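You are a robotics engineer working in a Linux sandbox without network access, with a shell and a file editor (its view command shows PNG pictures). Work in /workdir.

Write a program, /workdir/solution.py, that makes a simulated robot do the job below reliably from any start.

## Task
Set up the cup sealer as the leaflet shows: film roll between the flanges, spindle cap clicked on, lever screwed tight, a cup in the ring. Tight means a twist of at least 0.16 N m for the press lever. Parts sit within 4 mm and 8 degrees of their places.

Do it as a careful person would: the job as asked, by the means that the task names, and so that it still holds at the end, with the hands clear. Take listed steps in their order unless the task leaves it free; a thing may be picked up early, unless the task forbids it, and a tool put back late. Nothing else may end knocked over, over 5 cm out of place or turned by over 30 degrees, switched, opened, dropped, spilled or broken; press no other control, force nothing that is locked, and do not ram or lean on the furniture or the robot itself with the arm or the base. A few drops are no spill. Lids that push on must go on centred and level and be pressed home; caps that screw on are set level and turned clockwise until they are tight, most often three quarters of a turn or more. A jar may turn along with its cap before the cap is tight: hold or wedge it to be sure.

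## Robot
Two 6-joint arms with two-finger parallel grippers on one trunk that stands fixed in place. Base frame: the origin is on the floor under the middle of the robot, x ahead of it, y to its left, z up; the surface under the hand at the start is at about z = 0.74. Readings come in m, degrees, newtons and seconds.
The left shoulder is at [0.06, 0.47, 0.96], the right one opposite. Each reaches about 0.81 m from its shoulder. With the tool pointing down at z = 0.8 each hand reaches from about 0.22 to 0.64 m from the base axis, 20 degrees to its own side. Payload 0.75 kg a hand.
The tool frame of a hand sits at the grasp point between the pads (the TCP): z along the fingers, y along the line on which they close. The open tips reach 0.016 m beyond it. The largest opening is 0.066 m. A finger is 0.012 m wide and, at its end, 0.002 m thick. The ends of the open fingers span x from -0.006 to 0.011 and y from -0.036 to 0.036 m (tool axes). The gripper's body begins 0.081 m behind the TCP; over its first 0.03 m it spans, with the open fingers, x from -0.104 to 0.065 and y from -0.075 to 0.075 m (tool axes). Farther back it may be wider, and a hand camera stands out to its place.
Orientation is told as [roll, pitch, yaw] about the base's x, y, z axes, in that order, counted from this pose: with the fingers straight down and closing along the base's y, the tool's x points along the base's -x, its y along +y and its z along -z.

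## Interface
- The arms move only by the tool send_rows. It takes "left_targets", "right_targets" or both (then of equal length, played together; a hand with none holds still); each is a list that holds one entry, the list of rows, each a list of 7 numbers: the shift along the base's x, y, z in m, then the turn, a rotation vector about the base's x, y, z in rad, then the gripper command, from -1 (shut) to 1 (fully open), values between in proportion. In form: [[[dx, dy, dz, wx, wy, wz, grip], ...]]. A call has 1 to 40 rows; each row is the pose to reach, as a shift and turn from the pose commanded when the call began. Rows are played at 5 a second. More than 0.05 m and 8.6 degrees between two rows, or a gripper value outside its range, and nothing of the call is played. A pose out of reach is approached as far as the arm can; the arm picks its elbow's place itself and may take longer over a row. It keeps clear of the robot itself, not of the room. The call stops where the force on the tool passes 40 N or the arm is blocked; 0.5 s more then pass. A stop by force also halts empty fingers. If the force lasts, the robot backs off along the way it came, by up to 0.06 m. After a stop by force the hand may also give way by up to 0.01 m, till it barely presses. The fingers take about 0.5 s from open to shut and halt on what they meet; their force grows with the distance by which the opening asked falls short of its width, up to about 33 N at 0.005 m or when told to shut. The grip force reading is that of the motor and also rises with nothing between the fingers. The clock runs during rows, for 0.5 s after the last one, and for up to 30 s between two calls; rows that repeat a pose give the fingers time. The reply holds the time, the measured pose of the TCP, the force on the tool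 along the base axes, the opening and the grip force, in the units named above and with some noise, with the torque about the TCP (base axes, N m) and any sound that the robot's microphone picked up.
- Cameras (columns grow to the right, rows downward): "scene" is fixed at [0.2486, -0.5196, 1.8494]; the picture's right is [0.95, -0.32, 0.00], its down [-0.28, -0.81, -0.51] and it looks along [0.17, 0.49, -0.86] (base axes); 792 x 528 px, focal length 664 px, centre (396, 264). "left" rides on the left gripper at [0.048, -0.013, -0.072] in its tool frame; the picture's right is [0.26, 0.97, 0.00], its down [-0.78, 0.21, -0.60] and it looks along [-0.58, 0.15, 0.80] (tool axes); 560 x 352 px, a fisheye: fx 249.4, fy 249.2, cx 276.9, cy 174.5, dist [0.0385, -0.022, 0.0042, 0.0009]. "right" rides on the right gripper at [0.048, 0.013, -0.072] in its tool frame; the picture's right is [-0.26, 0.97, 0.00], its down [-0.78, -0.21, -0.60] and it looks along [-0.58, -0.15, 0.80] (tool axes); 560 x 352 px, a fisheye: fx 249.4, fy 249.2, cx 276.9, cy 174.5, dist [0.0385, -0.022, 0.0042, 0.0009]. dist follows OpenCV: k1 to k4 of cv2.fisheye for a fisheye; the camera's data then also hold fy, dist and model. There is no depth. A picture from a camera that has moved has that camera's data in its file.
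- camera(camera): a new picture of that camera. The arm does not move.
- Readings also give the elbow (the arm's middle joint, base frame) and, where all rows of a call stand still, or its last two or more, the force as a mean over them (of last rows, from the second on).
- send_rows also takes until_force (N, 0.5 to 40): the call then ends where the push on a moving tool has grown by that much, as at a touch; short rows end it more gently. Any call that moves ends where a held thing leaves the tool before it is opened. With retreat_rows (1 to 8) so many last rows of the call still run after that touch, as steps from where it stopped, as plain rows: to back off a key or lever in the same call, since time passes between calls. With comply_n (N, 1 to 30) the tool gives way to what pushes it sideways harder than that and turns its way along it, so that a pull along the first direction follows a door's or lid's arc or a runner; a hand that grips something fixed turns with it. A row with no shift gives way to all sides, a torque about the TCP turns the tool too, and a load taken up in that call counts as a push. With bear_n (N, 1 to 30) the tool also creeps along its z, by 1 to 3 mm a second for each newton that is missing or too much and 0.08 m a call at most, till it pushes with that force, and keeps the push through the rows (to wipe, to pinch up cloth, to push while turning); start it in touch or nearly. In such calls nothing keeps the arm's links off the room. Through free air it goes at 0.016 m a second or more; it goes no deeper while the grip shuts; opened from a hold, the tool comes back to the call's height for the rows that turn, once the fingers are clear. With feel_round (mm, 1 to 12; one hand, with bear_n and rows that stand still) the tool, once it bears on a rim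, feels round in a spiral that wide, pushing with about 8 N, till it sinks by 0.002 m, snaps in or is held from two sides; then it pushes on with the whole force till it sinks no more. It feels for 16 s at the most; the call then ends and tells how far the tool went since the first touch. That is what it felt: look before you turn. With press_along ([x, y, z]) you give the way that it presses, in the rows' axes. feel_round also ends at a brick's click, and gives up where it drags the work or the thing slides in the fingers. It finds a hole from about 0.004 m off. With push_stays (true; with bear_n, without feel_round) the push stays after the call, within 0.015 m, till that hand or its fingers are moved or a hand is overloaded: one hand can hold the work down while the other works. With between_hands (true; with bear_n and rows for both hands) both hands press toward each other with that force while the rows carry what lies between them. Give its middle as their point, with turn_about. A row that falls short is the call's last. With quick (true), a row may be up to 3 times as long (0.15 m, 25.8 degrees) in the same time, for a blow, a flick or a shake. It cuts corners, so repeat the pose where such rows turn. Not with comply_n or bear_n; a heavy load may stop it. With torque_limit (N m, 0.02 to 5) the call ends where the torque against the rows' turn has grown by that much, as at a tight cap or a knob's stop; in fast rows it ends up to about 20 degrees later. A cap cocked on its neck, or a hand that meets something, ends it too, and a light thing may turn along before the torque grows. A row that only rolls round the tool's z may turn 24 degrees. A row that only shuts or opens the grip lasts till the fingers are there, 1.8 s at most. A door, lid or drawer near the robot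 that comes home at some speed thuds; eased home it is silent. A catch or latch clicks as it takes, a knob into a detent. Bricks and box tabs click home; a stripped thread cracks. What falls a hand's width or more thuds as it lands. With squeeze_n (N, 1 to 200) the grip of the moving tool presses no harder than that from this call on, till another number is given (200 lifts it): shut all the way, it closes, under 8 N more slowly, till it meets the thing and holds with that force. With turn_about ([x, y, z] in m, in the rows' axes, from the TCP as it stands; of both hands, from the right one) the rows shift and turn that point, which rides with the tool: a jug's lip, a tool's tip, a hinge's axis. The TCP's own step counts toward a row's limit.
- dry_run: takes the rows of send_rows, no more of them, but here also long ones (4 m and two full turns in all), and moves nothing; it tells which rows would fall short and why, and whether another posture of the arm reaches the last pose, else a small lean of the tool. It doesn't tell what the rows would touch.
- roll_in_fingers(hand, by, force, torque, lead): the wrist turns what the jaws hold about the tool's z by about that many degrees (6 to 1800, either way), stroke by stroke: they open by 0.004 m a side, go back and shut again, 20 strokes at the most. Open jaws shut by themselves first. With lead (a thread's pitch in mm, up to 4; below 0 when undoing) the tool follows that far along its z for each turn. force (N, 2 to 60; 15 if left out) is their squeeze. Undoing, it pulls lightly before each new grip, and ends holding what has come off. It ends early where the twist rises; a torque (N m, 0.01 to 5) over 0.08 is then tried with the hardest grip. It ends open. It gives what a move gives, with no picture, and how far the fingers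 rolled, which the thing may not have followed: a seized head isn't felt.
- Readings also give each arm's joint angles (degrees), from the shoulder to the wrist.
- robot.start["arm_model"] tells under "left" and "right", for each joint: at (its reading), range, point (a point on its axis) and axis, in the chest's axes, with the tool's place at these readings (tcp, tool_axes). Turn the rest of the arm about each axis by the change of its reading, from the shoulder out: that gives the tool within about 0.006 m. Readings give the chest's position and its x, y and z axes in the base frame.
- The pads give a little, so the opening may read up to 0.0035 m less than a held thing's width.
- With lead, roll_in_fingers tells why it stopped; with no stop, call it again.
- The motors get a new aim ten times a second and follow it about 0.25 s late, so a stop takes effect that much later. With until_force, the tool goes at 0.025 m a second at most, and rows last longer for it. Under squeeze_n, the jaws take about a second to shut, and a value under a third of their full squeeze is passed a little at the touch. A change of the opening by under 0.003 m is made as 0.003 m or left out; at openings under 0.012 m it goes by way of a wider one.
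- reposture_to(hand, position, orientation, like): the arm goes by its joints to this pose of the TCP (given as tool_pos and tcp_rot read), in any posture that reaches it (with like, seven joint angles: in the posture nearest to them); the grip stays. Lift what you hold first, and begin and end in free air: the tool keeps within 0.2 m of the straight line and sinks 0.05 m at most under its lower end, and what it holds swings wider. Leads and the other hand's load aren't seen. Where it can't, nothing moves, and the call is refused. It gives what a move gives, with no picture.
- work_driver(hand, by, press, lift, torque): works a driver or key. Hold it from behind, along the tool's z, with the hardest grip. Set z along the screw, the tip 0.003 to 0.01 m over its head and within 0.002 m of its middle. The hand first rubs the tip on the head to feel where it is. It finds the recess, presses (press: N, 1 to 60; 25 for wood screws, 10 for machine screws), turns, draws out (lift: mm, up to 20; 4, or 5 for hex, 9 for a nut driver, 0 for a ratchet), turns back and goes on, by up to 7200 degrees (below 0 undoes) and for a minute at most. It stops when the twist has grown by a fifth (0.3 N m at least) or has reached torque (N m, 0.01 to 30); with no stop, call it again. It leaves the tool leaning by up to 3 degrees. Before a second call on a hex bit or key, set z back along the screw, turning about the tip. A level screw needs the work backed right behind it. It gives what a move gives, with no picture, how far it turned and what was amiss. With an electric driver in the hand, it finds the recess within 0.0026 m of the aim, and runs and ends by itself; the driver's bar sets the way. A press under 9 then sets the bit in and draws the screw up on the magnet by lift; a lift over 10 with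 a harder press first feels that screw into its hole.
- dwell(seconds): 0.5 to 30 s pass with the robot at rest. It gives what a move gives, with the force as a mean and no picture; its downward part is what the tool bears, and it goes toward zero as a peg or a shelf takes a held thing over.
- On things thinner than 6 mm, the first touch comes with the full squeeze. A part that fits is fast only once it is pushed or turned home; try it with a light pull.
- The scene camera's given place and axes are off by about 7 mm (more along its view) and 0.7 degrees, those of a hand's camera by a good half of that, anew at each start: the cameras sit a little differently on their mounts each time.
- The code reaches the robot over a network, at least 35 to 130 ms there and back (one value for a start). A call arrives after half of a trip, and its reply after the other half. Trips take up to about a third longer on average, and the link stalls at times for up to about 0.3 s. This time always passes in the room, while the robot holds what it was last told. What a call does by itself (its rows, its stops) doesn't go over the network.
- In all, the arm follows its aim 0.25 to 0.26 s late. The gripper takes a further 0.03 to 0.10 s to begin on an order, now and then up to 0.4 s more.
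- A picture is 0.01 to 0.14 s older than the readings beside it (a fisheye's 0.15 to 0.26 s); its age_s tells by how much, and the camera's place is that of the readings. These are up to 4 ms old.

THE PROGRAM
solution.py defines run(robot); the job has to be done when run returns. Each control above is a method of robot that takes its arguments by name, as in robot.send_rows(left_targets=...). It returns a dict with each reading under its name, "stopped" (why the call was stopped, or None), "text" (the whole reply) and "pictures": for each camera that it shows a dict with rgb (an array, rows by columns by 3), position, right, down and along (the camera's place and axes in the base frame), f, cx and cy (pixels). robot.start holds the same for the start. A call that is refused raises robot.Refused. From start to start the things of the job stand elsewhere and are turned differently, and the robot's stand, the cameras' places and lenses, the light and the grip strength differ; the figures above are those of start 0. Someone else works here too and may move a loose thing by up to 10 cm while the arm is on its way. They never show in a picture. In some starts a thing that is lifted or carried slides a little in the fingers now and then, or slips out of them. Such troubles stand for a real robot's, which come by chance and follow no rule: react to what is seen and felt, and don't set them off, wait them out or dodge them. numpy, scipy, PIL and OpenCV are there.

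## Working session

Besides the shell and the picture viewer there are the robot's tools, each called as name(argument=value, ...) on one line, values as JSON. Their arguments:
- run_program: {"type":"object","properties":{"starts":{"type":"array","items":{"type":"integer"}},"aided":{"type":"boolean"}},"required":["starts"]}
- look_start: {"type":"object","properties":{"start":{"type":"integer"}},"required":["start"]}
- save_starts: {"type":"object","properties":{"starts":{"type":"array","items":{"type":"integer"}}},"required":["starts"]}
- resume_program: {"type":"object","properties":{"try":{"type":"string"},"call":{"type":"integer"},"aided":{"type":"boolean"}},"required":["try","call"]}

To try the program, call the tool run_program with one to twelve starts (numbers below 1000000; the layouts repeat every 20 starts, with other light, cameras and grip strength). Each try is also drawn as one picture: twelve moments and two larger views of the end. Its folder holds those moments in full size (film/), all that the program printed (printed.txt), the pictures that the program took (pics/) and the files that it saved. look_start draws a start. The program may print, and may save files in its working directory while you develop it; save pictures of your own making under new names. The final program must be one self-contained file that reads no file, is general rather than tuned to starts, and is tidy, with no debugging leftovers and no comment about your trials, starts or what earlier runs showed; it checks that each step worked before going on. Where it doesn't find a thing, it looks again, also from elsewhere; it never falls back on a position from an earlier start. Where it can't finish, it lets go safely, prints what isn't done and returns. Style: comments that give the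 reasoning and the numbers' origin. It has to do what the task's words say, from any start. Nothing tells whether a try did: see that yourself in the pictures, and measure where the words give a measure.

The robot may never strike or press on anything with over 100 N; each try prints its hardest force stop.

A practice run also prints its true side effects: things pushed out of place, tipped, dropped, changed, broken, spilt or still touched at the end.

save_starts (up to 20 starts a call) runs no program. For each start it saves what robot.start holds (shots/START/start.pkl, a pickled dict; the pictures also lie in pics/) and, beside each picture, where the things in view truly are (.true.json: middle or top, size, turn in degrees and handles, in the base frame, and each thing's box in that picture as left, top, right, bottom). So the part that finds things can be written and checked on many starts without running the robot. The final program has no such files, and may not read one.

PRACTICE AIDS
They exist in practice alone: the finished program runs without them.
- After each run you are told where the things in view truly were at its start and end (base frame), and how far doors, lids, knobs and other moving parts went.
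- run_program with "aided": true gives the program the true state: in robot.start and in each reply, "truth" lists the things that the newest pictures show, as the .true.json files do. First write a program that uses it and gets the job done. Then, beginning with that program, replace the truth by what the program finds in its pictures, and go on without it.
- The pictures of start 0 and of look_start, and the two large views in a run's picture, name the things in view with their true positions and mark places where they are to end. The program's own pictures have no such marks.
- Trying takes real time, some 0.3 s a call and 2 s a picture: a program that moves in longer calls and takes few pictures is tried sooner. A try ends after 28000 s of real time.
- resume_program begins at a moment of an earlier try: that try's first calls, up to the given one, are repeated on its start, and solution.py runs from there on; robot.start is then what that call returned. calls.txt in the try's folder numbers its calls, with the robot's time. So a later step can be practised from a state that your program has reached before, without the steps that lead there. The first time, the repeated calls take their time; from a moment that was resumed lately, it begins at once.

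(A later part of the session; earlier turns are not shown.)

```bash
cd /workdir && cat src/j_parts.py src/k_kit.py
```

```text
# ---------------------------------------------------------------- the parts and how they are found

# Colours as ranges of log green, log red/green and log blue/green, each less that of the table's wood in the
# same camera, which takes out the exposure and the colour cast.
COLOURS = {
    "orange": ((-1.6, 0.35, -1.8), (0.3, 1.0, -0.15)),
    "red": ((-1.8, 0.45, -0.1), (0.0, 1.6, 0.45)),
    "blue": ((-1.3, -0.9, 0.42), (0.3, -0.25, 1.2)),
    "teal": ((-0.5, -0.8, 0.0), (0.8, -0.22, 0.35)),
    "film": ((-0.1, -0.8, 0.05), (1.5, -0.06, 0.35)),
    "grey": ((-0.65, -0.2, 0.09), (1.5, -0.06, 0.36)),
    "black": ((-4.0, -0.28, 0.08), (-0.45, -0.01, 0.5)),
    "brown": ((-0.9, 0.06, -0.45), (0.3, 0.3, -0.06)),
    "wood": ((-1.5, -0.05, -0.45), (0.5, 0.3, 0.08)),
}
BITS = {name: 1 << k for k, name in enumerate(COLOURS)}


def tones(view):
    r, g, b = cv2.split(np.log(cv2.GaussianBlur(view.rgb.astype(np.float32), (0, 0), 0.7) + 6))
    return cv2.merge([g, r - g, b - g])


def wood_tone(views):
    """The table's tone in the views of one camera."""
    points = grid(np.arange(0.27, 0.8, 0.02), np.arange(-0.55, 0.6, 0.02), [TABLE + MM])
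    samples = []
    for view in views:
        pixels, seen = view.sees(points, margin=0)
        samples.append(view.lookup(tones(view), pixels[seen]))
    return np.median(np.concatenate(samples), axis=0)


def colour_bits(view):
    """For each pixel, a bit for each of the colours."""
    if view.colours is None:
        relative = tones(view) - view.wood.astype(np.float32)
        view.colours = sum((cv2.inRange(relative, *COLOURS[name]) > 0) * np.uint16(bit) for name, bit in BITS.items())
    return view.colours


def round_about(radius, z, count=12):
    a = np.arange(count) * 2 * math.pi / count
    return np.c_[radius * np.cos(a), radius * np.sin(a), np.full(count, z)]


def on_axis(low, high, count=10):
    return np.c_[np.zeros((count, 2)), np.linspace(low, high, count)]


def lying(height, rise=0.0):
    """A round part on its side with its z along the table's x, rising by an angle."""
    return pose(rot_y((90 - rise) * DEG), (0, 0, height * MM))


def standing(height=0.0, upside_down=False):
    return pose(rot_x(math.pi * upside_down), (0, 0, height * MM))


class Part:
    """A thing to be found: its shape, where it has which colour, and the ways in which it can lie on the table."""

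    def __init__(self, name, shape, paint, lies, rest=None, is_round=True, glints=False):
        self.name, self.shape, self.lies, self.is_round, self.glints = name, shape, lies, is_round, glints
        self.paint = {colour: np.array(points, float) * MM for colour, points in paint.items()}
        self.rest = rest  # length, width and height of the wooden rest on which it comes
        self.centre = np.mean(shape.bounds, axis=0)
        self.buttons, self.spread = (), 0.0  # where a fingertip may push it home, and the hand's opening for that
        self.seat = self.entry = self.grips = self.weight = self.fastening = None
        self.ends_alike = self.fastened = False
        self.pose = self.origin = self.in_hand = None  # where it is, where it was picked up, and its pose in the tool's frame

    def goes(self, seat, weight, *grips):
        self.seat, self.entry, self.weight, self.grips = seat, self.entry or seat, weight, grips
        return self

    def on_rest(self, T):
        """Whether the part, at this pose, lies at the height of its rest."""
        return self.rest is not None and abs(T[2, 3] - TABLE - self.lies[0][2, 3]) < 5 * MM and abs(T[2, 2]) < 0.3

    def its_rest(self):
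        """The rest under the part as (shape, pose)."""
        length, width, height = self.rest
        return (Shape().box((-length / 2, length / 2), (-width / 2, width / 2), (0, height), edges=False),
                on_table(*self.middle[:2], math.atan2(self.pose[1, 2], self.pose[0, 2])))

    @property
    def middle(self):
        return apply(self.pose, self.centre)

    def colour_share(self, views, T):
        """How much of the part's first colour shows where it would be at this pose."""
        colour, points = next(iter(self.paint.items()))
        hits = np.concatenate([view.lookup(colour_bits(view), pixels[seen]) & BITS[colour] > 0
                               for view in views for pixels, seen in [view.sees(apply(T, points), (self.name,))]])
        return (hits.sum() + 0.5) / (len(hits) + 1)

    def fit(self, views, T, shift_doubt, turn_doubt, height_doubt=1.5 * MM, tilt_doubt=1 * DEG):
        """Fit the part about a pose in which it rests on something."""
        middle = shift(apply(T, self.centre))
        spread = np.diag([tilt_doubt, tilt_doubt, turn_doubt, shift_doubt, shift_doubt, height_doubt])
        if self.is_round:
            spread[:3] -= np.outer(T[:3, 2], T[:3, 2]) @ spread[:3]
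        by_hue = self.glints and middle[2, 3] < TABLE + 0.12  # hue tells steel from the wooden table, not from the sealer
        if by_hue and abs(T[2, 2]) < 0.5:  # from afar, the ends of a steel rod hardly show
            spread[3:, 3:] += 5 * MM * np.outer(T[:3, 2], T[:3, 2])
        fit = track([v.hues() for v in views] if by_hue else views, self.shape, middle, spread, inv(middle) @ T, (self.name,))
        fit.colour = self.colour_share(views, fit.pose)
        # True places reach a share of 0.5 to 0.8, and a colour of 0.7 or more unless they are seen edge-on.
        fit.believable = fit.support > 30 and fit.share > 0.42 and (fit.colour > 0.5 or fit.share > 0.6)
        return fit


class Finder:
    """Searches views for parts. Their colours, laid on level planes and averaged over the views, propose places;
    a fit of the edges decides."""

    STEP, RISE = 0.004, 0.008

    def __init__(self, views, low=(0.2, -0.72), high=(0.9, 0.72)):
        self.views, self.layers = views, {}
        self.xs, self.ys = (np.arange(a, b, self.STEP) for a, b in zip(low, high))
        self.open = [self._open(view) for view in views]

    @staticmethod
    def _open(view):
        """Where a view shows the table, or what stands on it, rather than the sealer or the leaflet."""
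        pixels = grid(np.arange(1, view.height, 4), np.arange(1, view.width, 4))[:, ::-1]
        rays = view.rays(pixels) @ view.pose[:3, :3].T
        points = view.pose[:3, 3] + rays * ((TABLE + MM - view.pose[2, 3]) / np.minimum(rays[:, 2:], -0.05))
        loose = [name for name in view.blockers if name not in ("sealer", "leaflet", "furniture")]
        seen = view.sees(points, loose, 0)[1] & (rays[:, 2] < -0.05)
        seen = cv2.erode(seen.reshape(-1, len(range(1, view.width, 4))).astype(np.uint8), np.ones((3, 3), np.uint8))
        return cv2.resize(seen, (view.width, view.height), interpolation=cv2.INTER_NEAREST) > 0

    def layer(self, level, colour):
        """For each point of a level plane, the share of the views that show this colour there."""
        if level not in self.layers:
            points = grid(self.xs, self.ys, [TABLE + level * self.RISE]).reshape(len(self.xs), -1, 3)
            votes, total = np.zeros((len(BITS), *points.shape[:2]), np.float32), 0.3
            for view, is_open in zip(self.views, self.open):
                local = apply(inv(view.pose), points).astype(np.float32)
                pixels = view.project(local)
                weight = cv2.remap(is_open.view(np.uint8), pixels, None, cv2.INTER_NEAREST) * (local[..., 2] > 0)
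                weight = weight * (0.35 / np.linalg.norm(local, axis=2))  # near views count more
                bits, total = cv2.remap(colour_bits(view), pixels, None, cv2.INTER_NEAREST), total + weight
                for vote, bit in zip(votes, BITS.values()):
                    vote += weight * (bits & bit > 0)
            self.layers[level] = dict(zip(BITS, (255 * votes / total).astype(np.uint8)))
        return np.pad(self.layers[level][colour] / np.float32(255), 60)

    def proposals(self, part, count):
        """The poses at which the part's colours are there and end where the part ends, the best first."""
        found, size, layer = [], (len(self.xs), len(self.ys)), functools.cache(self.layer)
        for lie in part.lies:
            terms, plane = [], grid(*[np.arange(-0.22, 0.22, 0.005)] * 2, [0])
            gap = np.min([part.shape.distance(apply(inv(lie), plane + (0, 0, z))) for z in np.arange(0, 0.21, 0.008)], axis=0)
            rim = plane[(gap > 0.007) & (gap < 0.012)]
            for (colour, points), weight in zip(part.paint.items(), (1,) if len(part.paint) == 1 else (0.7, 0.3)):
                points = apply(lie, points)
                halo = rim[cKDTree(points[:, :2]).query(rim[:, :2])[0] < 0.05] + (0, 0, points[:, 2].mean())
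                halo = halo[::len(halo) // 24 + 1]
                terms += [(colour, points, weight / len(points)), (colour, halo, -0.5 * weight / len(halo)),
                          ("wood", halo, 0.3 * weight / len(halo))]
            spins = [0.0] if part.is_round and abs(lie[2, 2]) > 0.99 else np.arange(0, 360, 6) * DEG
            scores = np.zeros((len(spins), *size), np.float32)
            for score, spin in zip(scores, spins):
                for colour, points, weight in terms:
                    for x, y, z in points @ rot_z(spin).T:
                        i, j = 60 + int(round(x / self.STEP)), 60 + int(round(y / self.STEP))
                        score += weight * layer(round(z / self.RISE), colour)[i:i + size[0], j:j + size[1]]
            for _ in range(count):
                k, i, j = np.unravel_index(scores.argmax(), scores.shape)
                found.append((float(scores[k, i, j]), on_table(self.xs[i], self.ys[j], spins[k]) @ lie))
                similar = np.abs(wrap(np.array(spins) - spins[k])) < 35 * DEG
                scores[similar, max(i - 5, 0):i + 6, max(j - 5, 0):j + 6] = -1
        return sorted(found, key=lambda item: -item[0])[:count]

    def best_views(self, part, T, count=4):
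        sizes = [Outline(view, part.shape, T, (part.name,)).weights.sum() for view in self.views]
        return [self.views[k] for k in np.argsort(sizes)[::-1][:count]]

    def find(self, part, others=(), count=8):
        """The best fit of the part that doesn't lie inside one of the other parts, or None."""
        fits = []
        for score, T in self.proposals(part, count):
            if score > max([0.3] + [0.8 * fit.score for fit in fits]):
                fit = part.fit(self.best_views(part, T), T, 4 * MM, 4 * DEG, 2 * MM, 1.5 * DEG)
                # From above, a rod's height is hard to tell; one that has never been lifted is likely on its rest.
                likely = part.origin is None and part.on_rest(fit.pose)
                fit.score, fit.rating = score, fit.share + 0.3 * fit.colour + 0.3 * score + 0.1 * likely
                points = apply(fit.pose, np.concatenate(list(part.paint.values())))
                apart_from_others = all(np.mean(o.shape.distance(apply(inv(o.pose), points)) < 3 * MM) < 0.3 for o in others)
                if fit.believable and fit.colour > 0.5 and apart_from_others:
                    fits.append(fit)
        return max(fits, key=lambda f: f.rating, default=None)
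# ---------------------------------------------------------------- how each part is held and where it belongs

STAND_OFF, LIFT, RUN_UP = 0.06, 0.06, 0.025  # back from a grip, up from the table, and before a seat's mouth


class Grips:
    """Tool poses in a part's frame that all meet the same width. Each option is (the point between the pads that
    lies `reach` short of the fingertips, the way the fingers point, the line on which they close, reach, cost)."""

    def __init__(self, width, opening, options):
        self.width, self.opening = width * MM, opening * MM
        self.poses = np.array([frame(along, side * np.array(across, float), np.array(point) * MM) @ shift((0, 0, reach * MM - TIP))
                               for point, along, across, reach, _ in options for side in (-1, 1)])
        self.costs = np.repeat([option[-1] for option in options], 2)


def leaning(way, toward, degrees):
    return math.cos(degrees * DEG) * np.array(way) + math.sin(degrees * DEG) * np.array(toward)


def across_axis(width, opening, heights, leans, reaches):
    """Grips across a round part's axis. heights and reaches map to their costs; a lean is toward the part's z."""
    return Grips(width, opening, [((0, 0, z), leaning(-EX, EZ, lean), EY, reach, heights[z] + reaches[reach] + 0.001 * abs(lean))
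                                  for z in heights for lean in leans for reach in reaches])


class Seat:
    """A part's place in the sealer's frame and the way it goes in. Distances count back from the place: at `mouth`
    the part meets what takes it, and from `safe` on it stays there when let go. `nose` is the point of the part
    that goes in first. The run-up is reached from `aside`. `others` are (place, worth) that will do as well.
    A screw is safe only after a clockwise `turn`. A `railed` place lies between two rails."""

    def __init__(self, place, way, mouth, safe=0.0, nose=(0, 0, 0), aside=(0, 0, 0), others=(), turn=0, railed=False):
        self.place, self.way, self.mouth, self.safe, self.turn = place, np.array(way, float), mouth * MM, safe * MM, turn
        self.nose, self.aside, self.railed = np.array(nose) * MM, np.array(aside) * MM, railed
        self.places, self.worths = zip((place, 2.0), *others)

    def short_by(self, distance, variant=0):
        return shift(-self.way * distance) @ self.places[variant]

    def approach(self, variant):
        """The places through which the part goes until it is safe."""
        run = [self.short_by(d, variant) for d in np.linspace(self.mouth + RUN_UP, self.safe, 4)]
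        turns = [run[-1] @ pose(rot_z(-a * DEG)) for a in range(20, self.turn + 1, 20)]
        return np.array([shift(self.aside) @ run[0]] * bool(self.aside.any()) + run + turns)


def on_spindle(y, nose, outward=False, safe=None, slant=0):
    """A seat on the spindle for a part whose origin comes to y and whose leading face lies `nose` beyond that."""
    place = frame(-EY if outward else EY, EZ, np.array([SPINDLE_X, y, SPINDLE_Z]) * MM)
    mouth = y + nose - SPINDLE_TIP
    others = [(turned(place, EZ * slant * DEG, apply(place, EZ * nose * MM)), 0.8)] if slant else []
    return Seat(place, EY, mouth, 0 if safe is None else mouth - safe, (0, 0, nose), others=others)


def in_forks(fork, height, either_way, aside):
    place = frame(EY, EZ, np.array([fork[0], 0, fork[1] + height]) * MM)
    return Seat(place, -EZ, 15, aside=aside, others=[(place @ pose(rot_y(math.pi)), 2.0)] * either_way)


def upright(x, z):
    return shift(np.array([x, 0, z]) * MM)


def make_parts():
    """The parts in the leaflet's order. The first way of lying is the one on its rest, the others are those after a fall."""
    def flange(name, seat):
        part = Part(name, FLANGE, {"orange": np.r_[round_about(34, 2, 16), round_about(15, 13, 6)]},
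                    [lying(47.7, -2), standing(), standing(20, True)], rest=(44, 120, 26))
        return part.goes(seat, 0.4, Grips(4, 26, [((r, 0, 2), leaning(-EX, EY, lean), EZ, 10, 0.015 * (r - 31))
                                                  for r in (31, 34, 37, 40) for lean in range(-75, 76, 15)]),
                         across_axis(37, 54, {14: 0}, range(-70, -19, 10), {5: 0.1, 8: 0}))

    def rod(width):
        return across_axis(width, width + 14, {0: 0, -25: 0.1, 25: 0.1, -58: 0.35, 58: 0.35}, range(-45, 46, 15),
                           {3: 0.4, 5: 0.2, 9: 0})

    roll = Part("film roll", ROLL, {"film": np.r_[on_axis(-58, 58) + (0, 16, 0), on_axis(-58, 58) - (0, 16, 0)],
                                    "teal": on_axis(-15, 25, 4)}, [lying(36), lying(28.5)], rest=(100, 56, 12))
    cap = Part("cap", CAP, {"black": np.r_[round_about(10, 6, 6), round_about(10, 20, 6)]}, [lying(28), lying(19)], rest=(40, 44, 12))
    roller = Part("roller", ROLLER, {"grey": on_axis(-85, 85, 16)}, [lying(26), lying(8)], rest=(90, 34, 20), glints=True)
    winder = Part("winder", WINDER, {"blue": np.r_[on_axis(-72, 72, 12), round_about(8, -100, 6)]}, [lying(26), lying(11, -2.3)],
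                  rest=(90, 34, 20))
    pan = Part("pan", PAN, {"grey": np.r_[grid((-38, -13, 13, 38), (-42, -14, 14, 42), [5]), grid([-51], (-16, 0, 16), [31])]},
               [standing()], is_round=False)
    ring = Part("ring", RING, {"grey": round_about(50.5, 20, 24)}, [standing()])
    cup = Part("cup", CUP, {"grey": np.r_[round_about(46, 104, 16), on_axis(5, 95, 5), round_about(25, 50, 8)]}, [standing()])
    lever = Part("lever", LEVER, {"red": on_axis(135, 192, 6), "grey": on_axis(52, 120, 6)}, [lying(7, 3), standing(4)], glints=True)
    cap.buttons, cap.spread = np.zeros((1, 3)), 0.0
    pan.buttons, pan.spread = grid([-52.5], (-19, 0, 19), [23.5]) * MM, OPEN
    # The pan is set down between the rails as far in as the tray lets the hand go; at 160 mm it barely stands on the base.
    # It is kept just above the base, as it would tip over the base's edge if its tab were pressed down.
    pan.entry = Seat(upright(-130, 14), -EZ, 8, aside=(-20, 0, 12), railed=True,
                     others=[(upright(-140, 14), 1.5), (upright(-150, 14), 0.9), (upright(-159, 14), 0.5)])
    # The lever's stud of 15 mm drops 6 mm into the boss before its thread begins.
    lever.entry = Seat(upright(BOSS_X, BOSS_TOP - 7.5), -EZ, 6, turn=40)
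    roll.ends_alike = cap.ends_alike = True
    cap.fastening, lever.fastening = "click", "thread"
    return [
        flange("inner flange", on_spindle(SPINDLE_ROOT - 20, 20, safe=23, slant=6)),
        roll.goes(on_spindle(SPINDLE_ROOT - 85, 65, safe=90), 1.5,
                  across_axis(57.5, 66, {0: 0, -15: 0.1, 15: 0.1, -30: 0.25, 30: 0.25}, range(-50, 51, 10), {14: 0})),
        flange("outer flange", on_spindle(SPINDLE_ROOT - 150, 0, True, safe=24)),
        cap.goes(on_spindle(SPINDLE_ROOT - 196.4, 26.4), 0.2, across_axis(37, 56, {12: 0}, range(10, 71, 10), {7: 0.1, 11: 0})),
        roller.goes(in_forks(LOW_FORK, 5.7, True, (-30, 0, 10)), 1.0, rod(15)),
        winder.goes(in_forks(TOP_FORK, 4.6, False, (0, 0, 0)), 0.5, rod(16)),
        pan.goes(Seat(upright(RAIL_BACK - 48.5, 13.3), EX, 95, 55), 0.7,
                 Grips(49, 66, [((-51, 0, 26), leaning(-EZ, EX, lean), EY, 6, 0) for lean in range(-40, 61, 5)]),
                 Grips(2.6, 22, [(point, leaning(-EZ, np.cross(EZ, across), lean), across, 6, 0.25) for lean in range(-45, 46, 15)
                                 for point, across in (((-51, 0, 26), EX), ((45, 0, 12), EX), ((0, -48, 12), EY), ((0, 48, 12), EY))])),
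        ring.goes(Seat(upright(HOLE_X, TRAY_TOP - 6.3), -EZ, 8), 0.6,
                  Grips(11, 30, [((50.5, 0, 17), leaning(-EZ, EY, lean), EX, 5, 0.003 * abs(lean)) for lean in range(-45, 46, 15)])),
        cup.goes(Seat(upright(HOLE_X, TRAY_TOP + 14.2 - 102), -EZ, 102, 12), 0.1,
                 Grips(4, 24, [((46, 0, 102), leaning(-EZ, EY, lean), EX, 7, 0.003 * abs(lean)) for lean in range(-45, 46, 15)])),
        lever.goes(Seat(upright(BOSS_X, BOSS_TOP - 16.5), -EZ, 15, 9), 1.2,
                   across_axis(29.4, 50, {142: 0, 158: 0.1, 174: 0.2}, range(-60, 1, 10), {7: 0.15, 11: 0}),
                   across_axis(15.5, 31, {85: 0, 108: 0}, range(-60, 1, 10), {5: 0.2, 8: 0.05}))]


def make_block():
    return Part("block", BLOCK, {"brown": grid((-27, -9, 9, 27), (-27, -9, 9, 27), [48])}, [standing()], is_round=False)
```

```bash
cd /workdir && cat src/l_plan.py src/m_bench.py src/dbg.py src/try1.py off.py
```

```text
# ---------------------------------------------------------------- choosing a grip

# What each joint should have to spare. A nearly straight elbow or wrist makes the hand's place unsteady.
SPARE = np.array([10, 10, 22, 10, 14, 10]) * DEG


def comfort(hand, runs, opening, ignore=()):
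    """How well an arm manages runs of tool poses: 1 with enough to spare at every joint and 10 mm all round
    (4 mm for the fingers), below 0 not at all."""
    Q = hand.posture(runs)
    rating = np.minimum((np.minimum(Q - LOWEST, HIGHEST - Q) / SPARE).min((-1, -2)), 2.0)
    rating[np.abs(np.diff(Q, axis=-2)).max((-1, -2), initial=0) > 60 * DEG] = -1
    balls = hand_balls(hand.side, opening)
    balls[:FINGER_BALLS, 3] -= 6 * MM
    ignore = (*ignore, *(name for name in hand.room.things if name.startswith(tuple(SENSE))))  # the other arm will make way
    for k in range(Q.shape[-2]):
        good = rating > 0
        if good.any():
            rating[good] = np.minimum(rating[good], hand.room.gaps(hand.side, Q[good][:, k], balls, ignore) / 0.01)
    return rating


def merit(*comforts, cost=0.0):
    """Chiefly the least of some comforts, up to 1; far below 0 where one of them is nil."""
    least = functools.reduce(np.minimum, comforts)
    return np.where(least > 0, np.minimum(least, 1) + 0.05 * sum(comforts) - cost, -9)


def best_index(ratings):
    return np.unravel_index(ratings.argmax(), ratings.shape)


def backed(tools):
    """Runs that lead to these tool poses along the fingers."""
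    return tools[..., None, :, :] @ shifts(np.outer((0, 0.3, 0.6, 1), (0, 0, -STAND_OFF)))


def spun(part, poses):
    """The poses at every turn about a round part's axis, along a new first dimension."""
    angles = np.arange(0, 360, 10) * DEG if part.is_round else [0.0]
    return twists(np.outer(angles, (0, 0, 1, 0, 0, 0)))[:, None] @ poses


def rate_picking(hand, part, grips):
    tools = part.pose @ spun(part, grips.poses)
    lifted = shifts(np.outer((0.5, 1), EZ * LIFT)) @ tools[..., None, :, :]
    return np.minimum(comfort(hand, backed(tools), grips.opening), comfort(hand, lifted, grips.width, (part.name,)))


def rate_moving(hand, part, places, in_part, width):
    """For tool poses in the part's frame: the comfort of taking the part through some places and leaving it at the last."""
    runs = places @ in_part[..., None, :, :]
    return np.minimum(comfort(hand, runs, width, (part.name,)), comfort(hand, backed(runs[..., -1, :, :]), width + 0.008, (part.name,)))


def rate_placing(hand, part, seat, in_part, width):
    """The comfort of putting the part safely in a seat, for each of the seat's variants along a new first dimension."""
    return np.array([np.minimum(rate_moving(hand, part, hand.calibration.sealer() @ seat.approach(variant), in_part, width), worth)
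                     for variant, worth in enumerate(seat.worths)])


def choose_grip(hands, part, seat):
    """The merit, the hand, the family of grips and the tool pose in the part's frame that best serve both picking and placing."""
    options = [(-9, None, None, None)]
    for hand in hands:
        for grips in part.grips:
            picking = rate_picking(hand, part, grips)
            usable = np.flatnonzero(picking.max(0) > 0)
            if len(usable):
                in_part, picking = spun(part, grips.poses[usable]), picking[:, usable]
                placing = rate_placing(hand, part, seat, in_part, grips.width).max((0, 1))
                ratings = merit(picking.max(0), placing, cost=grips.costs[usable])
                k = ratings.argmax()
                options.append((ratings[k], hand, grips, in_part[picking[:, k].argmax(), k]))
    return max(options, key=lambda option: option[0])


def choose_slide(hands, part, short):
    """For a part that is `short` of its seat: how near to it the best new grip brings it, the hand, the family
    of grips and the tool pose in the part's frame."""
    options = [(-9, None, None, None, None)]
    for hand in hands:
        for grips in part.grips:
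            in_part = spun(part, grips.poses)
            costs = np.broadcast_to(grips.costs, in_part.shape[:2])
            taking = comfort(hand, backed(part.pose @ in_part), grips.opening)
            in_part, costs, taking = in_part[taking > 0], costs[taking > 0], taking[taking > 0]
            for end in np.arange(0, max(short - 0.012 * part.is_round, MM), 0.012) if len(taking) else []:
                places = np.array([hand.calibration.sealer() @ part.seat.short_by(d) for d in np.linspace(short, end, 4)])
                moving = rate_moving(hand, part, places @ spin_of(part, inv(places[0]) @ part.pose), in_part, grips.width)
                ratings = merit(taking, moving, cost=0.3 * costs + 0.3 * (end > 0) + 0.6 * end / short)
                options.append((ratings.max(), end, hand, grips, in_part[ratings.argmax()]))
    return max(options, key=lambda option: option[0])


def choose_stroke(hands, part):
    """The longest clockwise stroke, up to 100 degrees, with which a hand can turn a standing part by its first family of
    grips: its angle, the hand and the tool pose in the part's frame at which it begins."""
    grips, options = part.grips[0], []
    for hand in hands:
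        in_part = spun(part, grips.poses)[::-1]
        tools = part.pose @ in_part
        steps = comfort(hand, np.stack([tools, np.roll(tools, -1, axis=0)], axis=2), grips.opening, (part.name,))
        steps[effort(hand.posture(tools) - hand.posture(np.roll(tools, -1, axis=0))) > 0.15] = -1  # near a wrist flip
        least, elbows = comfort(hand, backed(tools), grips.opening), hand.posture(tools)[..., 2]
        for count in range(1, 11):
            least = np.minimum(least, np.roll(steps, 1 - count, axis=0))
            elbows = np.minimum(elbows, np.roll(elbows, -1, axis=0))
            # The strain of a tight handle adds to the friction's reading, so the elbow has to be better bent than elsewhere.
            ratings = merit(least, cost=0.2 * grips.costs - 0.35 * math.log(count) + 2 * np.maximum(WELL_BENT + 12 * DEG - elbows, 0))
            options.append((ratings.max(), count * 10 * DEG, hand, in_part[best_index(ratings)]))
    rating, angle, hand, in_part = max(options, key=lambda option: option[0])
    if rating < -1:
        raise Trouble("neither hand can turn the %s" % part.name)
    return angle, hand, in_part


class Poke:
    """A push with a fingertip that brings a part, `short` of its seat, nearer to it. Under the tray the hand's lean
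    has to change on the way, so the best start is bred from random ones and then followed as far as it goes."""

    STEP, GAP = 0.008, 0.005

    def __init__(self, hand, part, short):
        self.hand, self.part, self.lots = hand, part, np.random.default_rng(2)
        self.way = hand.calibration.sealer()[:3, :3] @ part.seat.way
        turns = twists(np.c_[Rotation.random(9000, random_state=2).as_rotvec(), np.zeros((9000, 3))])
        turns = turns[(turns[:, 2, 2] < 0.1) & (turns[:, :3, 2] @ self.way > 0)]
        buttons = apply(part.pose, part.buttons)[self.lots.integers(len(part.buttons), size=len(turns))]
        tips = np.outer(self.lots.choice((-0.5, 0.5), len(turns)), (0, part.spread, 0)) + (3.5 * MM, 0, TIP - 2 * MM)
        for scatter in np.array([8, 4, 2, 1.5]) * DEG:
            tools, costs = self._touching(turns, buttons, tips)
            runs = np.concatenate([self._along(tools, [min(short, self.STEP)]), backed(shift(-self.GAP * self.way) @ tools)], axis=1)
            ratings = np.minimum(comfort(hand, runs, part.spread, (part.name,)), 1.2) - costs
            best = np.repeat(np.argsort(-ratings)[:40], 12)
            self.rating, self.path = ratings[best[0]], [tools[best[0]]]
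            turn, button, tip = turns[best[0]], buttons[best[0]], tips[best[0]]
            turns, buttons, tips = self._scattered(turns[best], scatter), buttons[best], tips[best]
        self.end = short
        for gone in np.linspace(0, short, math.ceil(short / self.STEP) + 1)[1:]:
            turns = self._scattered(np.tile(turn, (120, 1, 1)), 3 * DEG)
            tools, costs = self._touching(turns, button[None], tip[None])
            tools = self._along(tools, [gone])
            ratings = np.minimum(comfort(hand, tools, part.spread, (part.name,)), 1.2) - costs - 0.01 * (np.arange(120) > 0)
            if ratings.max() < min(0.4, self.rating - 0.1):
                break
            turn, self.end, self.rating = turns[ratings.argmax()], short - gone, min(self.rating, ratings.max())
            self.path.append(tools[ratings.argmax(), 0])
        self.merit = self.rating - 0.3 * (self.end > 0) - self.end / short if self.rating > 0 and self.end < short else -9

    def _scattered(self, turns, scatter):
        """The turns, all but the first a little changed."""
        changes = self.lots.normal(0, scatter, (len(turns), 6)) * (1, 1, 1, 0, 0, 0)
        changes[0] = 0
        return twists(changes) @ turns

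    def _along(self, tools, distances):
        return shifts(np.outer(distances, self.way)) @ tools[:, None]

    def _touching(self, turns, buttons, tips):
        """The tool poses at which the fingers just touch the part, and their costs: a straight push is best,
        and it has to be the tip that touches."""
        tools, left = shifts(buttons - 0.02 * self.way) @ turns @ shifts(-tips), np.full(len(turns), 0.02)
        balls = hand_balls(self.hand.side, self.part.spread)[:FINGER_BALLS]
        for _ in range(3):
            local = inv(self.part.pose) @ tools
            centres = balls[:, :3] @ local[:, :3, :3].transpose(0, 2, 1) + local[:, None, :3, 3]
            gaps = (self.part.shape.distance(centres.reshape(-1, 3)).reshape(len(tools), -1) - balls[:, 3]).min(1)
            tools[:, :3, 3] += np.outer(gaps, self.way)
            left -= gaps
        return tools, 0.15 * (1 - turns[:, :3, 2] @ self.way) + 100 * np.maximum(left - 0.012, 0)


def spin_of(part, T):
    """The turn about a round part's axis that comes nearest to T."""
    return pose(rot_z(math.atan2(T[1, 0] - T[0, 1], T[0, 0] + T[1, 1]) * part.is_round))


# ---------------------------------------------------------------- looking

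class Bench:
    """The two hands and what they know of the table."""

    def __init__(self, robot):
        self.robot, self.room = robot, Room()
        scene = View(robot.start["pictures"]["scene"])
        place, share = find_sealer(scene)
        self.calibration = Calibration(*place)
        self.room.things.update(sealer=(SEALER, self.calibration.sealer()), leaflet=(LEAFLET, find_leaflet(scene)))
        self.hands = [Hand(robot, side, self.room, self.calibration) for side in ("right", "left")]
        for hand, other in (self.hands, self.hands[::-1]):
            hand.other = other
            view = View(robot.start["pictures"][hand.side])
            hand.mount = fit_mount(hand.side, view, hand.opening)[0]
            hand.study(view)
        for hand in self.hands:
            hand.reposture(PARK[hand.side])
        self.parts, self.block = make_parts(), make_block()

    def use(self, hand):
        """One arm works at a time; the other waits over its own side of the table."""
        other = hand.other
        if other.held is None and not other.parked():
            other.travel(PARK[other.side])
        return hand

    def peek(self, hand, postures):
        """A picture from the first of these postures that can be reached, as a list of one view or none."""
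        hand.grip = OPEN
        for narrow in (False, True):
            for q in postures[:1] if narrow else postures[:40:8]:
                try:
                    hand.travel(q, narrow=narrow)
                except NoPath:
                    continue
                return [hand.look()]
        return []

    def tour(self, hand):
        """Pictures of the sealer in unlike postures, for the calibration."""
        side, views, used = -SENSE[self.use(hand).side], [], [hand.q]
        for target, way in (((-0.03, 0, 0.18), (0.5, -0.6 * side, -0.6)), ((0.03, 0.06 * side, 0.2), (0.1, -0.7 * side, -0.7)),
                            ((-0.08, 0, 0.15), (0.4, -0.8 * side, -0.5))):
            Q = viewpoints(hand, apply(self.calibration.sealer(), target), [way], (0.3, 0.36))
            views += self.peek(hand, sorted(Q, key=lambda q: -min(norm(q - u) for u in used)) if views else Q)
            used.append(hand.q)
        return views

    def sweep(self, hand, scatter=0.0):
        """Pictures of the hand's side of the table."""
        places = np.array([(0.34, 0.2), (0.52, 0.22), (0.68, 0.22), (0.66, 0.42), (0.5, 0.42), (0.34, 0.4)])
        places = places * (1, -SENSE[self.use(hand).side]) + (0, self.calibration.sealer()[1, 3])
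        return sum((self.overlook(hand, place) for place in self.room.lots.normal(places, scatter)), [])

    def overlook(self, hand, place):
        target, ways = np.array([*place, TABLE + 0.01]), np.array([(0, 0, -1), (0.25, 0, -1), (0.5, 0, -1)])
        hidden = [self.room.hidden(target - 0.34 * way, target[None], self.room.own[hand.side])[0] for way in ways]
        return self.peek(hand, viewpoints(hand, target, ways, (0.34, 0.38), 0.1 * np.arange(3) + hidden))

    def survey(self):
        """Find every part. Until they are known, the hands stay above the tallest of them."""
        self.room.floor = TABLE + 0.21
        seen = {hand: self.tour(hand) + self.sweep(hand) for hand in self.hands}
        self.room.floor = TABLE
        for hand, views in seen.items():
            for view in views:
                view.pose = self.calibration.tool(hand.side, view.read[hand.side]) @ hand.mount
                view.doubt = np.diag(Calibration.LEFT_OVER)
        self.room.things["leaflet"] = (LEAFLET, refit_leaflet(seen[self.hands[0]], self.room.things["leaflet"][1]))
        for hand, views in seen.items():
            for view in views:
                view.blockers.update({name: self.room.things[name] for name in ("sealer", "leaflet")})
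            hand.wood = wood_tone(views)
            for view in views:
                view.wood = hand.wood
        finder = Finder(sum(seen.values(), []))
        for part in self.parts + [self.block]:
            self.find(finder, part)
        inner, _, outer = self.parts[:3]
        # The flanges come lying the way they go on, hubs apart.
        if inner.pose is not None and outer.pose is not None and inner.pose[1, 2] < outer.pose[1, 2]:
            first = inner.pose
            self.record(inner, outer.pose, True)
            self.record(outer, first, True)

    def find(self, finder, part):
        fit = finder.find(part, [p for p in self.parts + [self.block] if p is not part and p.name in self.room.things], 12)
        if fit is None:
            return False
        # The two ends of the roll and of the cap look alike. They come with the roll's mark and the cap's closed end
        # to the right, and a part that has been shifted is taken to point much as it did.
        before = EY if part.pose is None else part.pose[:3, 2]
        flip = part.ends_alike and fit.pose[:3, 2] @ before < 0
        self.record(part, turned(fit.pose, math.pi * flip * fit.pose[:3, 0], apply(fit.pose, part.centre)), True)
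        for view in finder.views:
            view.blockers[part.name] = (part.shape, part.pose)
        return True

    def search(self, part):
        """Look for a part on the table: first round about its last place, then everywhere."""
        self.room.things.pop(part.name, None)
        if part.pose is not None:
            middle = part.middle[:2]
            hand = self.use(self.nearest(part))
            views = sum((self.overlook(hand, middle + step) for step in grid((-0.07, 0.07), (-0.07, 0.07))[[0, 1, 3, 2]]), [])
            if views and self.find(Finder(views, middle - 0.22, middle + 0.22), part):
                return
        if not self.find(Finder(self.sweep(self.hands[0], 0.03) + self.sweep(self.hands[1], 0.03)), part):
            raise Trouble("the %s can't be found" % part.name)

    def nearest(self, part):
        return self.hands[int(part.middle[1] > self.calibration.sealer()[1, 3])]

    def record(self, part, T, on_table=False):
        part.pose = T
        self.room.things[part.name] = (part.shape, T)
        if on_table and part.on_rest(T):
            self.room.things[part.name + " rest"] = part.its_rest()

    def side_view(self, hand, part, unlike=(), target=None):
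        """A close picture that shows much of a part, along a way well apart from the given ones."""
        target = part.middle if target is None else target
        ways = np.array([(math.cos(a) * math.cos(b), math.sin(a) * math.cos(b), -math.sin(b))
                         for b, count in ((88 * DEG, 1), (62 * DEG, 8), (40 * DEG, 14), (20 * DEG, 18))
                         for a in np.arange(count) * 2 * math.pi / count])
        own = [name for name in self.room.things if name.startswith(hand.side)]
        costs = []
        for way in ways:
            points = apply(part.pose, part.shape.edges(apply(inv(part.pose), target - 0.25 * way))[0][::4])
            hidden = self.room.hidden(target - 0.25 * way, points, (*own, part.name)).mean()
            alike = max([0] + [1 - math.sqrt(max(0, 1 - (way @ other) ** 2)) / 0.75 for other in unlike])
            costs.append(1.5 * hidden + 1.2 * alike)
        return self.peek(hand, viewpoints(hand, target, ways, (0.18, 0.23, 0.29, 0.36), costs))

    def close_fit(self, hand, part, views):
        """Fit a resting part in views of which the last is the hand's present one. Also gives the pose for that hand's use."""
        fit = part.fit(views, part.pose, 3 * MM, 2.5 * DEG, 2 * MM, 2 * DEG)
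        if not fit.believable or fit.supports[-1] < 0.25 * fit.sizes[-1] - 5:
            raise Trouble("the %s is not where it was" % part.name)
        self.record(part, fit.pose)
        return hand.tool @ hand.mount @ inv(views[-1].pose) @ fit.seen[-1]


# ---- development hooks
import pickle, traceback, time, resource
WALL={}; T0=time.time()
def usage(): return 'wall %.0f cpu %.0f rss %.0f MB '%(time.time()-T0,time.process_time(),resource.getrusage(0).ru_maxrss/1024)+' '.join('%s %.0f'%kv for kv in WALL.items())
from PIL import Image, ImageDraw
np.set_printoptions(precision=1, suppress=True, linewidth=200)
class DBG: n=0; robot=None; t=0; bench=None; log=open('log.txt','w')
def say(*a): print('%6.1f'%DBG.t,*a,file=DBG.log,flush=True)
def dump(fit,label):
    ims=[]
    for o,sure in fit.found:
        v=o.view; im=cv2.resize(v.rgb,None,fx=1.5,fy=1.5,interpolation=cv2.INTER_CUBIC).copy()
        for p,s in zip(o.pixels,sure):
            q=(p+.5)*1.5-.5; cv2.circle(im,(int(q[0]*16),int(q[1]*16)),11,(0,255,0) if s>.5 else (255,0,255),-1,cv2.LINE_AA,4)
        f=getattr(v,'fit',None)
        if f is not None and f is not fit:
            for o2,sure2 in f.found:
                for p in o2.pixels:
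                    q=(p+.5)*1.5-.5; cv2.circle(im,(int(q[0]*16),int(q[1]*16)),8,(0,200,255),-1,cv2.LINE_AA,4)
        ims.append(im[::-1,::-1])
    if ims:
        DBG.n+=1; I=Image.fromarray(np.concatenate(ims,axis=1)); ImageDraw.Draw(I).text((3,3),'%d %s'%(DBG.n,label),fill=(255,255,0)); I.save('f%03d.jpg'%DBG.n,quality=88)
    return DBG.n
_track=track; DBG.on=False
def track(views,shape,*a,**k):
    f=_track(views,shape,*a,**k)
    if DBG.on and shape is not SEALER:
        import sys
        fr=sys._getframe(1); fr=fr.f_back if fr.f_code.co_name.startswith('<') else fr; who=fr.f_code.co_name+'<'+fr.f_back.f_code.co_name
        if 'find' not in who: say('  fit f%03d'%dump(f,who),who,'share %.2f agree %.2f (%s) z'%(f.share,f.agreement,' '.join('%.2f/%.0f'%(a/max(b,1),b) for a,b in zip(f.supports,f.sizes))),f.x,'sealer',' '.join('-' if getattr(v,'fit',None) is None else '%.2f/%.0f'%(v.fit.share,v.fit.support) for v in views))
    return f
_note=Hand.note
def note(self,r):
    _note(self,r); DBG.t=r['time']
    extra=[l for l in r['text'].split('\n') if l and not l.startswith(('time','left','right','chest','stops so far'))]
    if extra and DBG.on and self.side=='left': say('  TEXT',' | '.join(extra)[:300])
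Hand.note=note
def wrapm(cls,name,after):
    f=getattr(cls,name)
    def g(self,*a,**k):
        r=f(self,*a,**k)
        if DBG.on: after(self,r,*a,**k)
        return r
    setattr(cls,name,g)
def err(h,T): return (h.tool[:3,3]-T[:3,3])*1000
wrapm(Hand,'line',lambda h,r,T,*a,**k: say('  line',h.side[0],'err',err(h,T),'F',h.force,'q',(h.q/DEG).round()))
wrapm(Hand,'settle',lambda h,r,T,*a,**k: say('  settle %.1f'%(r*1000),err(h,T)))
wrapm(Hand,'wiggle',lambda h,r,T,p,w,rad,F: say('  wiggle',rad,F,err(h,T),'F',h.force))
wrapm(Hand,'travel',lambda h,r,q,*a,**k: say('  travel',h.side[0],(q/DEG).round(),'err',(h.q-q)/DEG))
wrapm(Hand,'set_grip',lambda h,r,*a,**k: say('  grip %.1f force %.1f'%(h.opening*1000,h.reply[h.side+'_finger_force'])))
wrapm(Guide,'enter',lambda g,r: say(' enter',r,'depth %.1f'%((g.seat.mouth-g.short)*1000)))
wrapm(Guide,'slide',lambda g,r,end,*a: say(' slide to %.1f: short %.1f'%(end*1000,g.short*1000)))
_cg=choose_grip
def choose_grip(hands,part,seat):
    r=_cg(hands,part,seat)
    if r[1] and __import__('sys')._getframe(1).f_code.co_name=='pick': say('choose',part.name,'%.2f'%r[0],r[1].side,part.grips.index(r[2]),'p',r[3][:3,3]*1000,'z',r[3][:3,2])
    return r
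_cs=choose_slide
def choose_slide(hands,part,short):
    r=_cs(hands,part,short)
    if r[2]: say('slide',part.name,'%.2f'%r[0],'to %.0f'%(r[1]*1000),r[2].side,part.grips.index(r[3]),'p',r[4][:3,3]*1000,'z',r[4][:3,2])
    return r

class Counter:
    def __init__(s,r,n=0): s.r=r; s.n=n; s.start=r.start; s.Refused=r.Refused
    def __getattr__(s,k):
        f=getattr(s.r,k)
        def g(**a):
            s.n+=1; t=time.time(); r=f(**a); WALL[k]=WALL.get(k,0)+time.time()-t; return r
        return g
def snap(b,name):
    H={h.side:dict(mount=h.mount,wood=h.wood,command=h.command,grip=h.grip,width=h.width,held=h.held and h.held.name,fr=vars(h.friction),reply={k:v for k,v in h.reply.items() if k!='pictures'}) for h in b.hands}
    st=dict(n=b.robot.n,cal=vars(b.calibration),H=H,parts={p.name:(p.pose,p.in_hand) for p in b.parts+[b.block]},more={p.name:(p.origin,p.fastened) for p in b.parts},things={k:(vars(s),T) for k,(s,T) in b.room.things.items()})
    pickle.dump(st,open('%s.pkl'%name.replace(' ','_'),'wb')); say('SNAP',name,'call',b.robot.n,usage())
def restore(robot,path):
    import glob
    st=pickle.load(open(glob.glob('/workdir/runs/'+path+'.pkl')[0],'rb'))
    b=Job.__new__(Job); b.robot=Counter(robot,st['n']); b.robot.start=st['H']['left']['reply']; b.room=Room(); b.calibration=Calibration(0,0,0); vars(b.calibration).update(st['cal'])
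    b.parts,b.block=make_parts(),make_block(); P={p.name:p for p in b.parts+[b.block]}
    for k,(pose_,ih) in st['parts'].items(): P[k].pose,P[k].in_hand=pose_,ih
    for k,(o,f) in st.get('more',{}).items(): P[k].origin,P[k].fastened=o,f
    for k,(v,T) in st['things'].items():
        s=Shape.__new__(Shape); vars(s).update(v); b.room.things[k]=({'sealer':SEALER,'leaflet':LEAFLET,'furniture':FURNITURE}.get(k) or (P[k].shape if k in P else s),T)
    b.hands=[Hand(b.robot,side,b.room,b.calibration) for side in ('right','left')]
    for h,o in (b.hands,b.hands[::-1]):
        d=st['H'][h.side]; h.other=o; h.mount,h.wood,h.command,h.grip,h.width=d['mount'],d['wood'],d['command'],d['grip'],d['width']; h.held=P.get(d['held']); vars(h.friction).update(d['fr']); h.announce()
    DBG.on=True; b.P=P
    return b
def fresh(robot):
    b=Job(Counter(robot)); b.survey(); DBG.on=True; snap(b,'survey'); b.P={p.name:p for p in b.parts}; return b
wrapm(Poke,'__init__',lambda k,r,h,part,short: say('poke',part.name,h.side,'merit %.2f rating %.2f short %.0f end %.0f'%(k.merit,k.rating,short*1000,k.end*1000),k.path[0][:3,2],k.path[-1][:3,2]))

wrapm(Job,'measure',lambda b,r,h,p,*a: say('MEASURE',p.name,'short %.1f aside %.1f tilt %.1f'%tuple(np.array(b.miss(p))/(MM,MM,DEG))))
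wrapm(Hand,'torque',lambda h,r,c: say('  torque %.2f'%r))
wrapm(Guide,'catch_thread',lambda g,r: say(' thread caught',r,'short %.1f'%(g.short*1000)))
_cst=choose_stroke
def choose_stroke(hands,part):
    r=_cst(hands,part); say('stroke %.0f'%(r[0]/DEG),r[1].side,'p',r[2][:3,3]*1000,'z',r[2][:3,2]); return r
_print=print
def print(*a,**k):
    if "file" in k: _print(*a,**k)
    if 'file' not in k: say('PRINT',*a, '|', '<'.join(f.name for f in traceback.extract_tb(__import__('sys').exc_info()[2])[::-1]))
_install=Job.install
def install(b,p):
    DBG.on=True; snap(b,p.name); say('=====',p.name); _install(b,p)
Job.install=install
_init=Bench.__init__
Bench.__init__=lambda b,robot: _init(b,robot if isinstance(robot,Counter) else Counter(robot))
def rest_from(b,names):
    try:
        for n in names: b.install(b.P[n])
        snap(b,'end')
    except Trouble as t: print('FAILED',t)
    b.clear_away()

wrapm(Room,'route',lambda room,r,side,a,b,balls,m: m<0.024 and say('  ROUTE margin',m,r and len(r)))
wrapm(Guide,'tuck',lambda g,r,s: say(' tuck',err(g.hand,g.tool(s))))

_ch=Job.check_hold
def check_hold(b,hand,views):
    if len(views)>1:
        DBG.k=getattr(DBG,'k',0)+1
        vs=[dict(vars(v),source=None,maps={},colours=None,usable=np.packbits(v.usable),rgb=cv2.imencode('.png',v.rgb)[1],blockers={k:(vars(s),T) for k,(s,T) in v.blockers.items()},fit=None,
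                 move=hand.tool@inv(b.calibration.tool(hand.side,v.read[hand.side]))) for v in views]
    before=hand.held.in_hand; r=_ch(b,hand,views)
    d=hand.held.in_hand@inv(before); say('  HOLD',r,'turn',rot_vector(d[:3,:3])/DEG,'shift',d[:3,3]*1000)
    if len(views)>1: pickle.dump(dict(views=vs,tool=hand.tool,before=before,after=hand.held.in_hand,name=hand.held.name),open('hold%02d.pkl'%DBG.k,'wb'))
    return r
Job.check_hold=check_hold
def again(robot,path):
    b=restore(robot,path)
    for h in b.hands: h.note(robot.start); h.held=None; h.grip=round(h.opening,3); h.announce()
    return b
def run(robot):
    b=again(robot,'030_start3/pan'); r,l=b.hands
    say(robot.start['text']); say(l.q/DEG); pickle.dump(l.read,open('q.pkl','wb'))
    for c in ('scene','left','right'): robot.camera(camera=c)
    r.reposture(r.aim(r.read))
    target=apply(l.tool,(0,0,-0.08))
    for way in ((0.3,1,-0.2),(0.5,0.8,-0.8)):
        b.peek(r,viewpoints(r,target,[way],(0.3,0.36,0.42)))
# offline restore of a snapshot: b=off('017*/cap')
import os; os.environ['OMP_NUM_THREADS']=os.environ['OPENBLAS_NUM_THREADS']='1'
exec(open('/workdir/dev.py').read())
os.makedirs('/workdir/tmp/o',exist_ok=True); os.chdir('/workdir/tmp/o'); exec(open('/workdir/src/dbg.py').read()); os.chdir('/workdir')
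class Fake: start=None; Refused=Exception
def off(path): return restore(Fake,path)
print=_print
```

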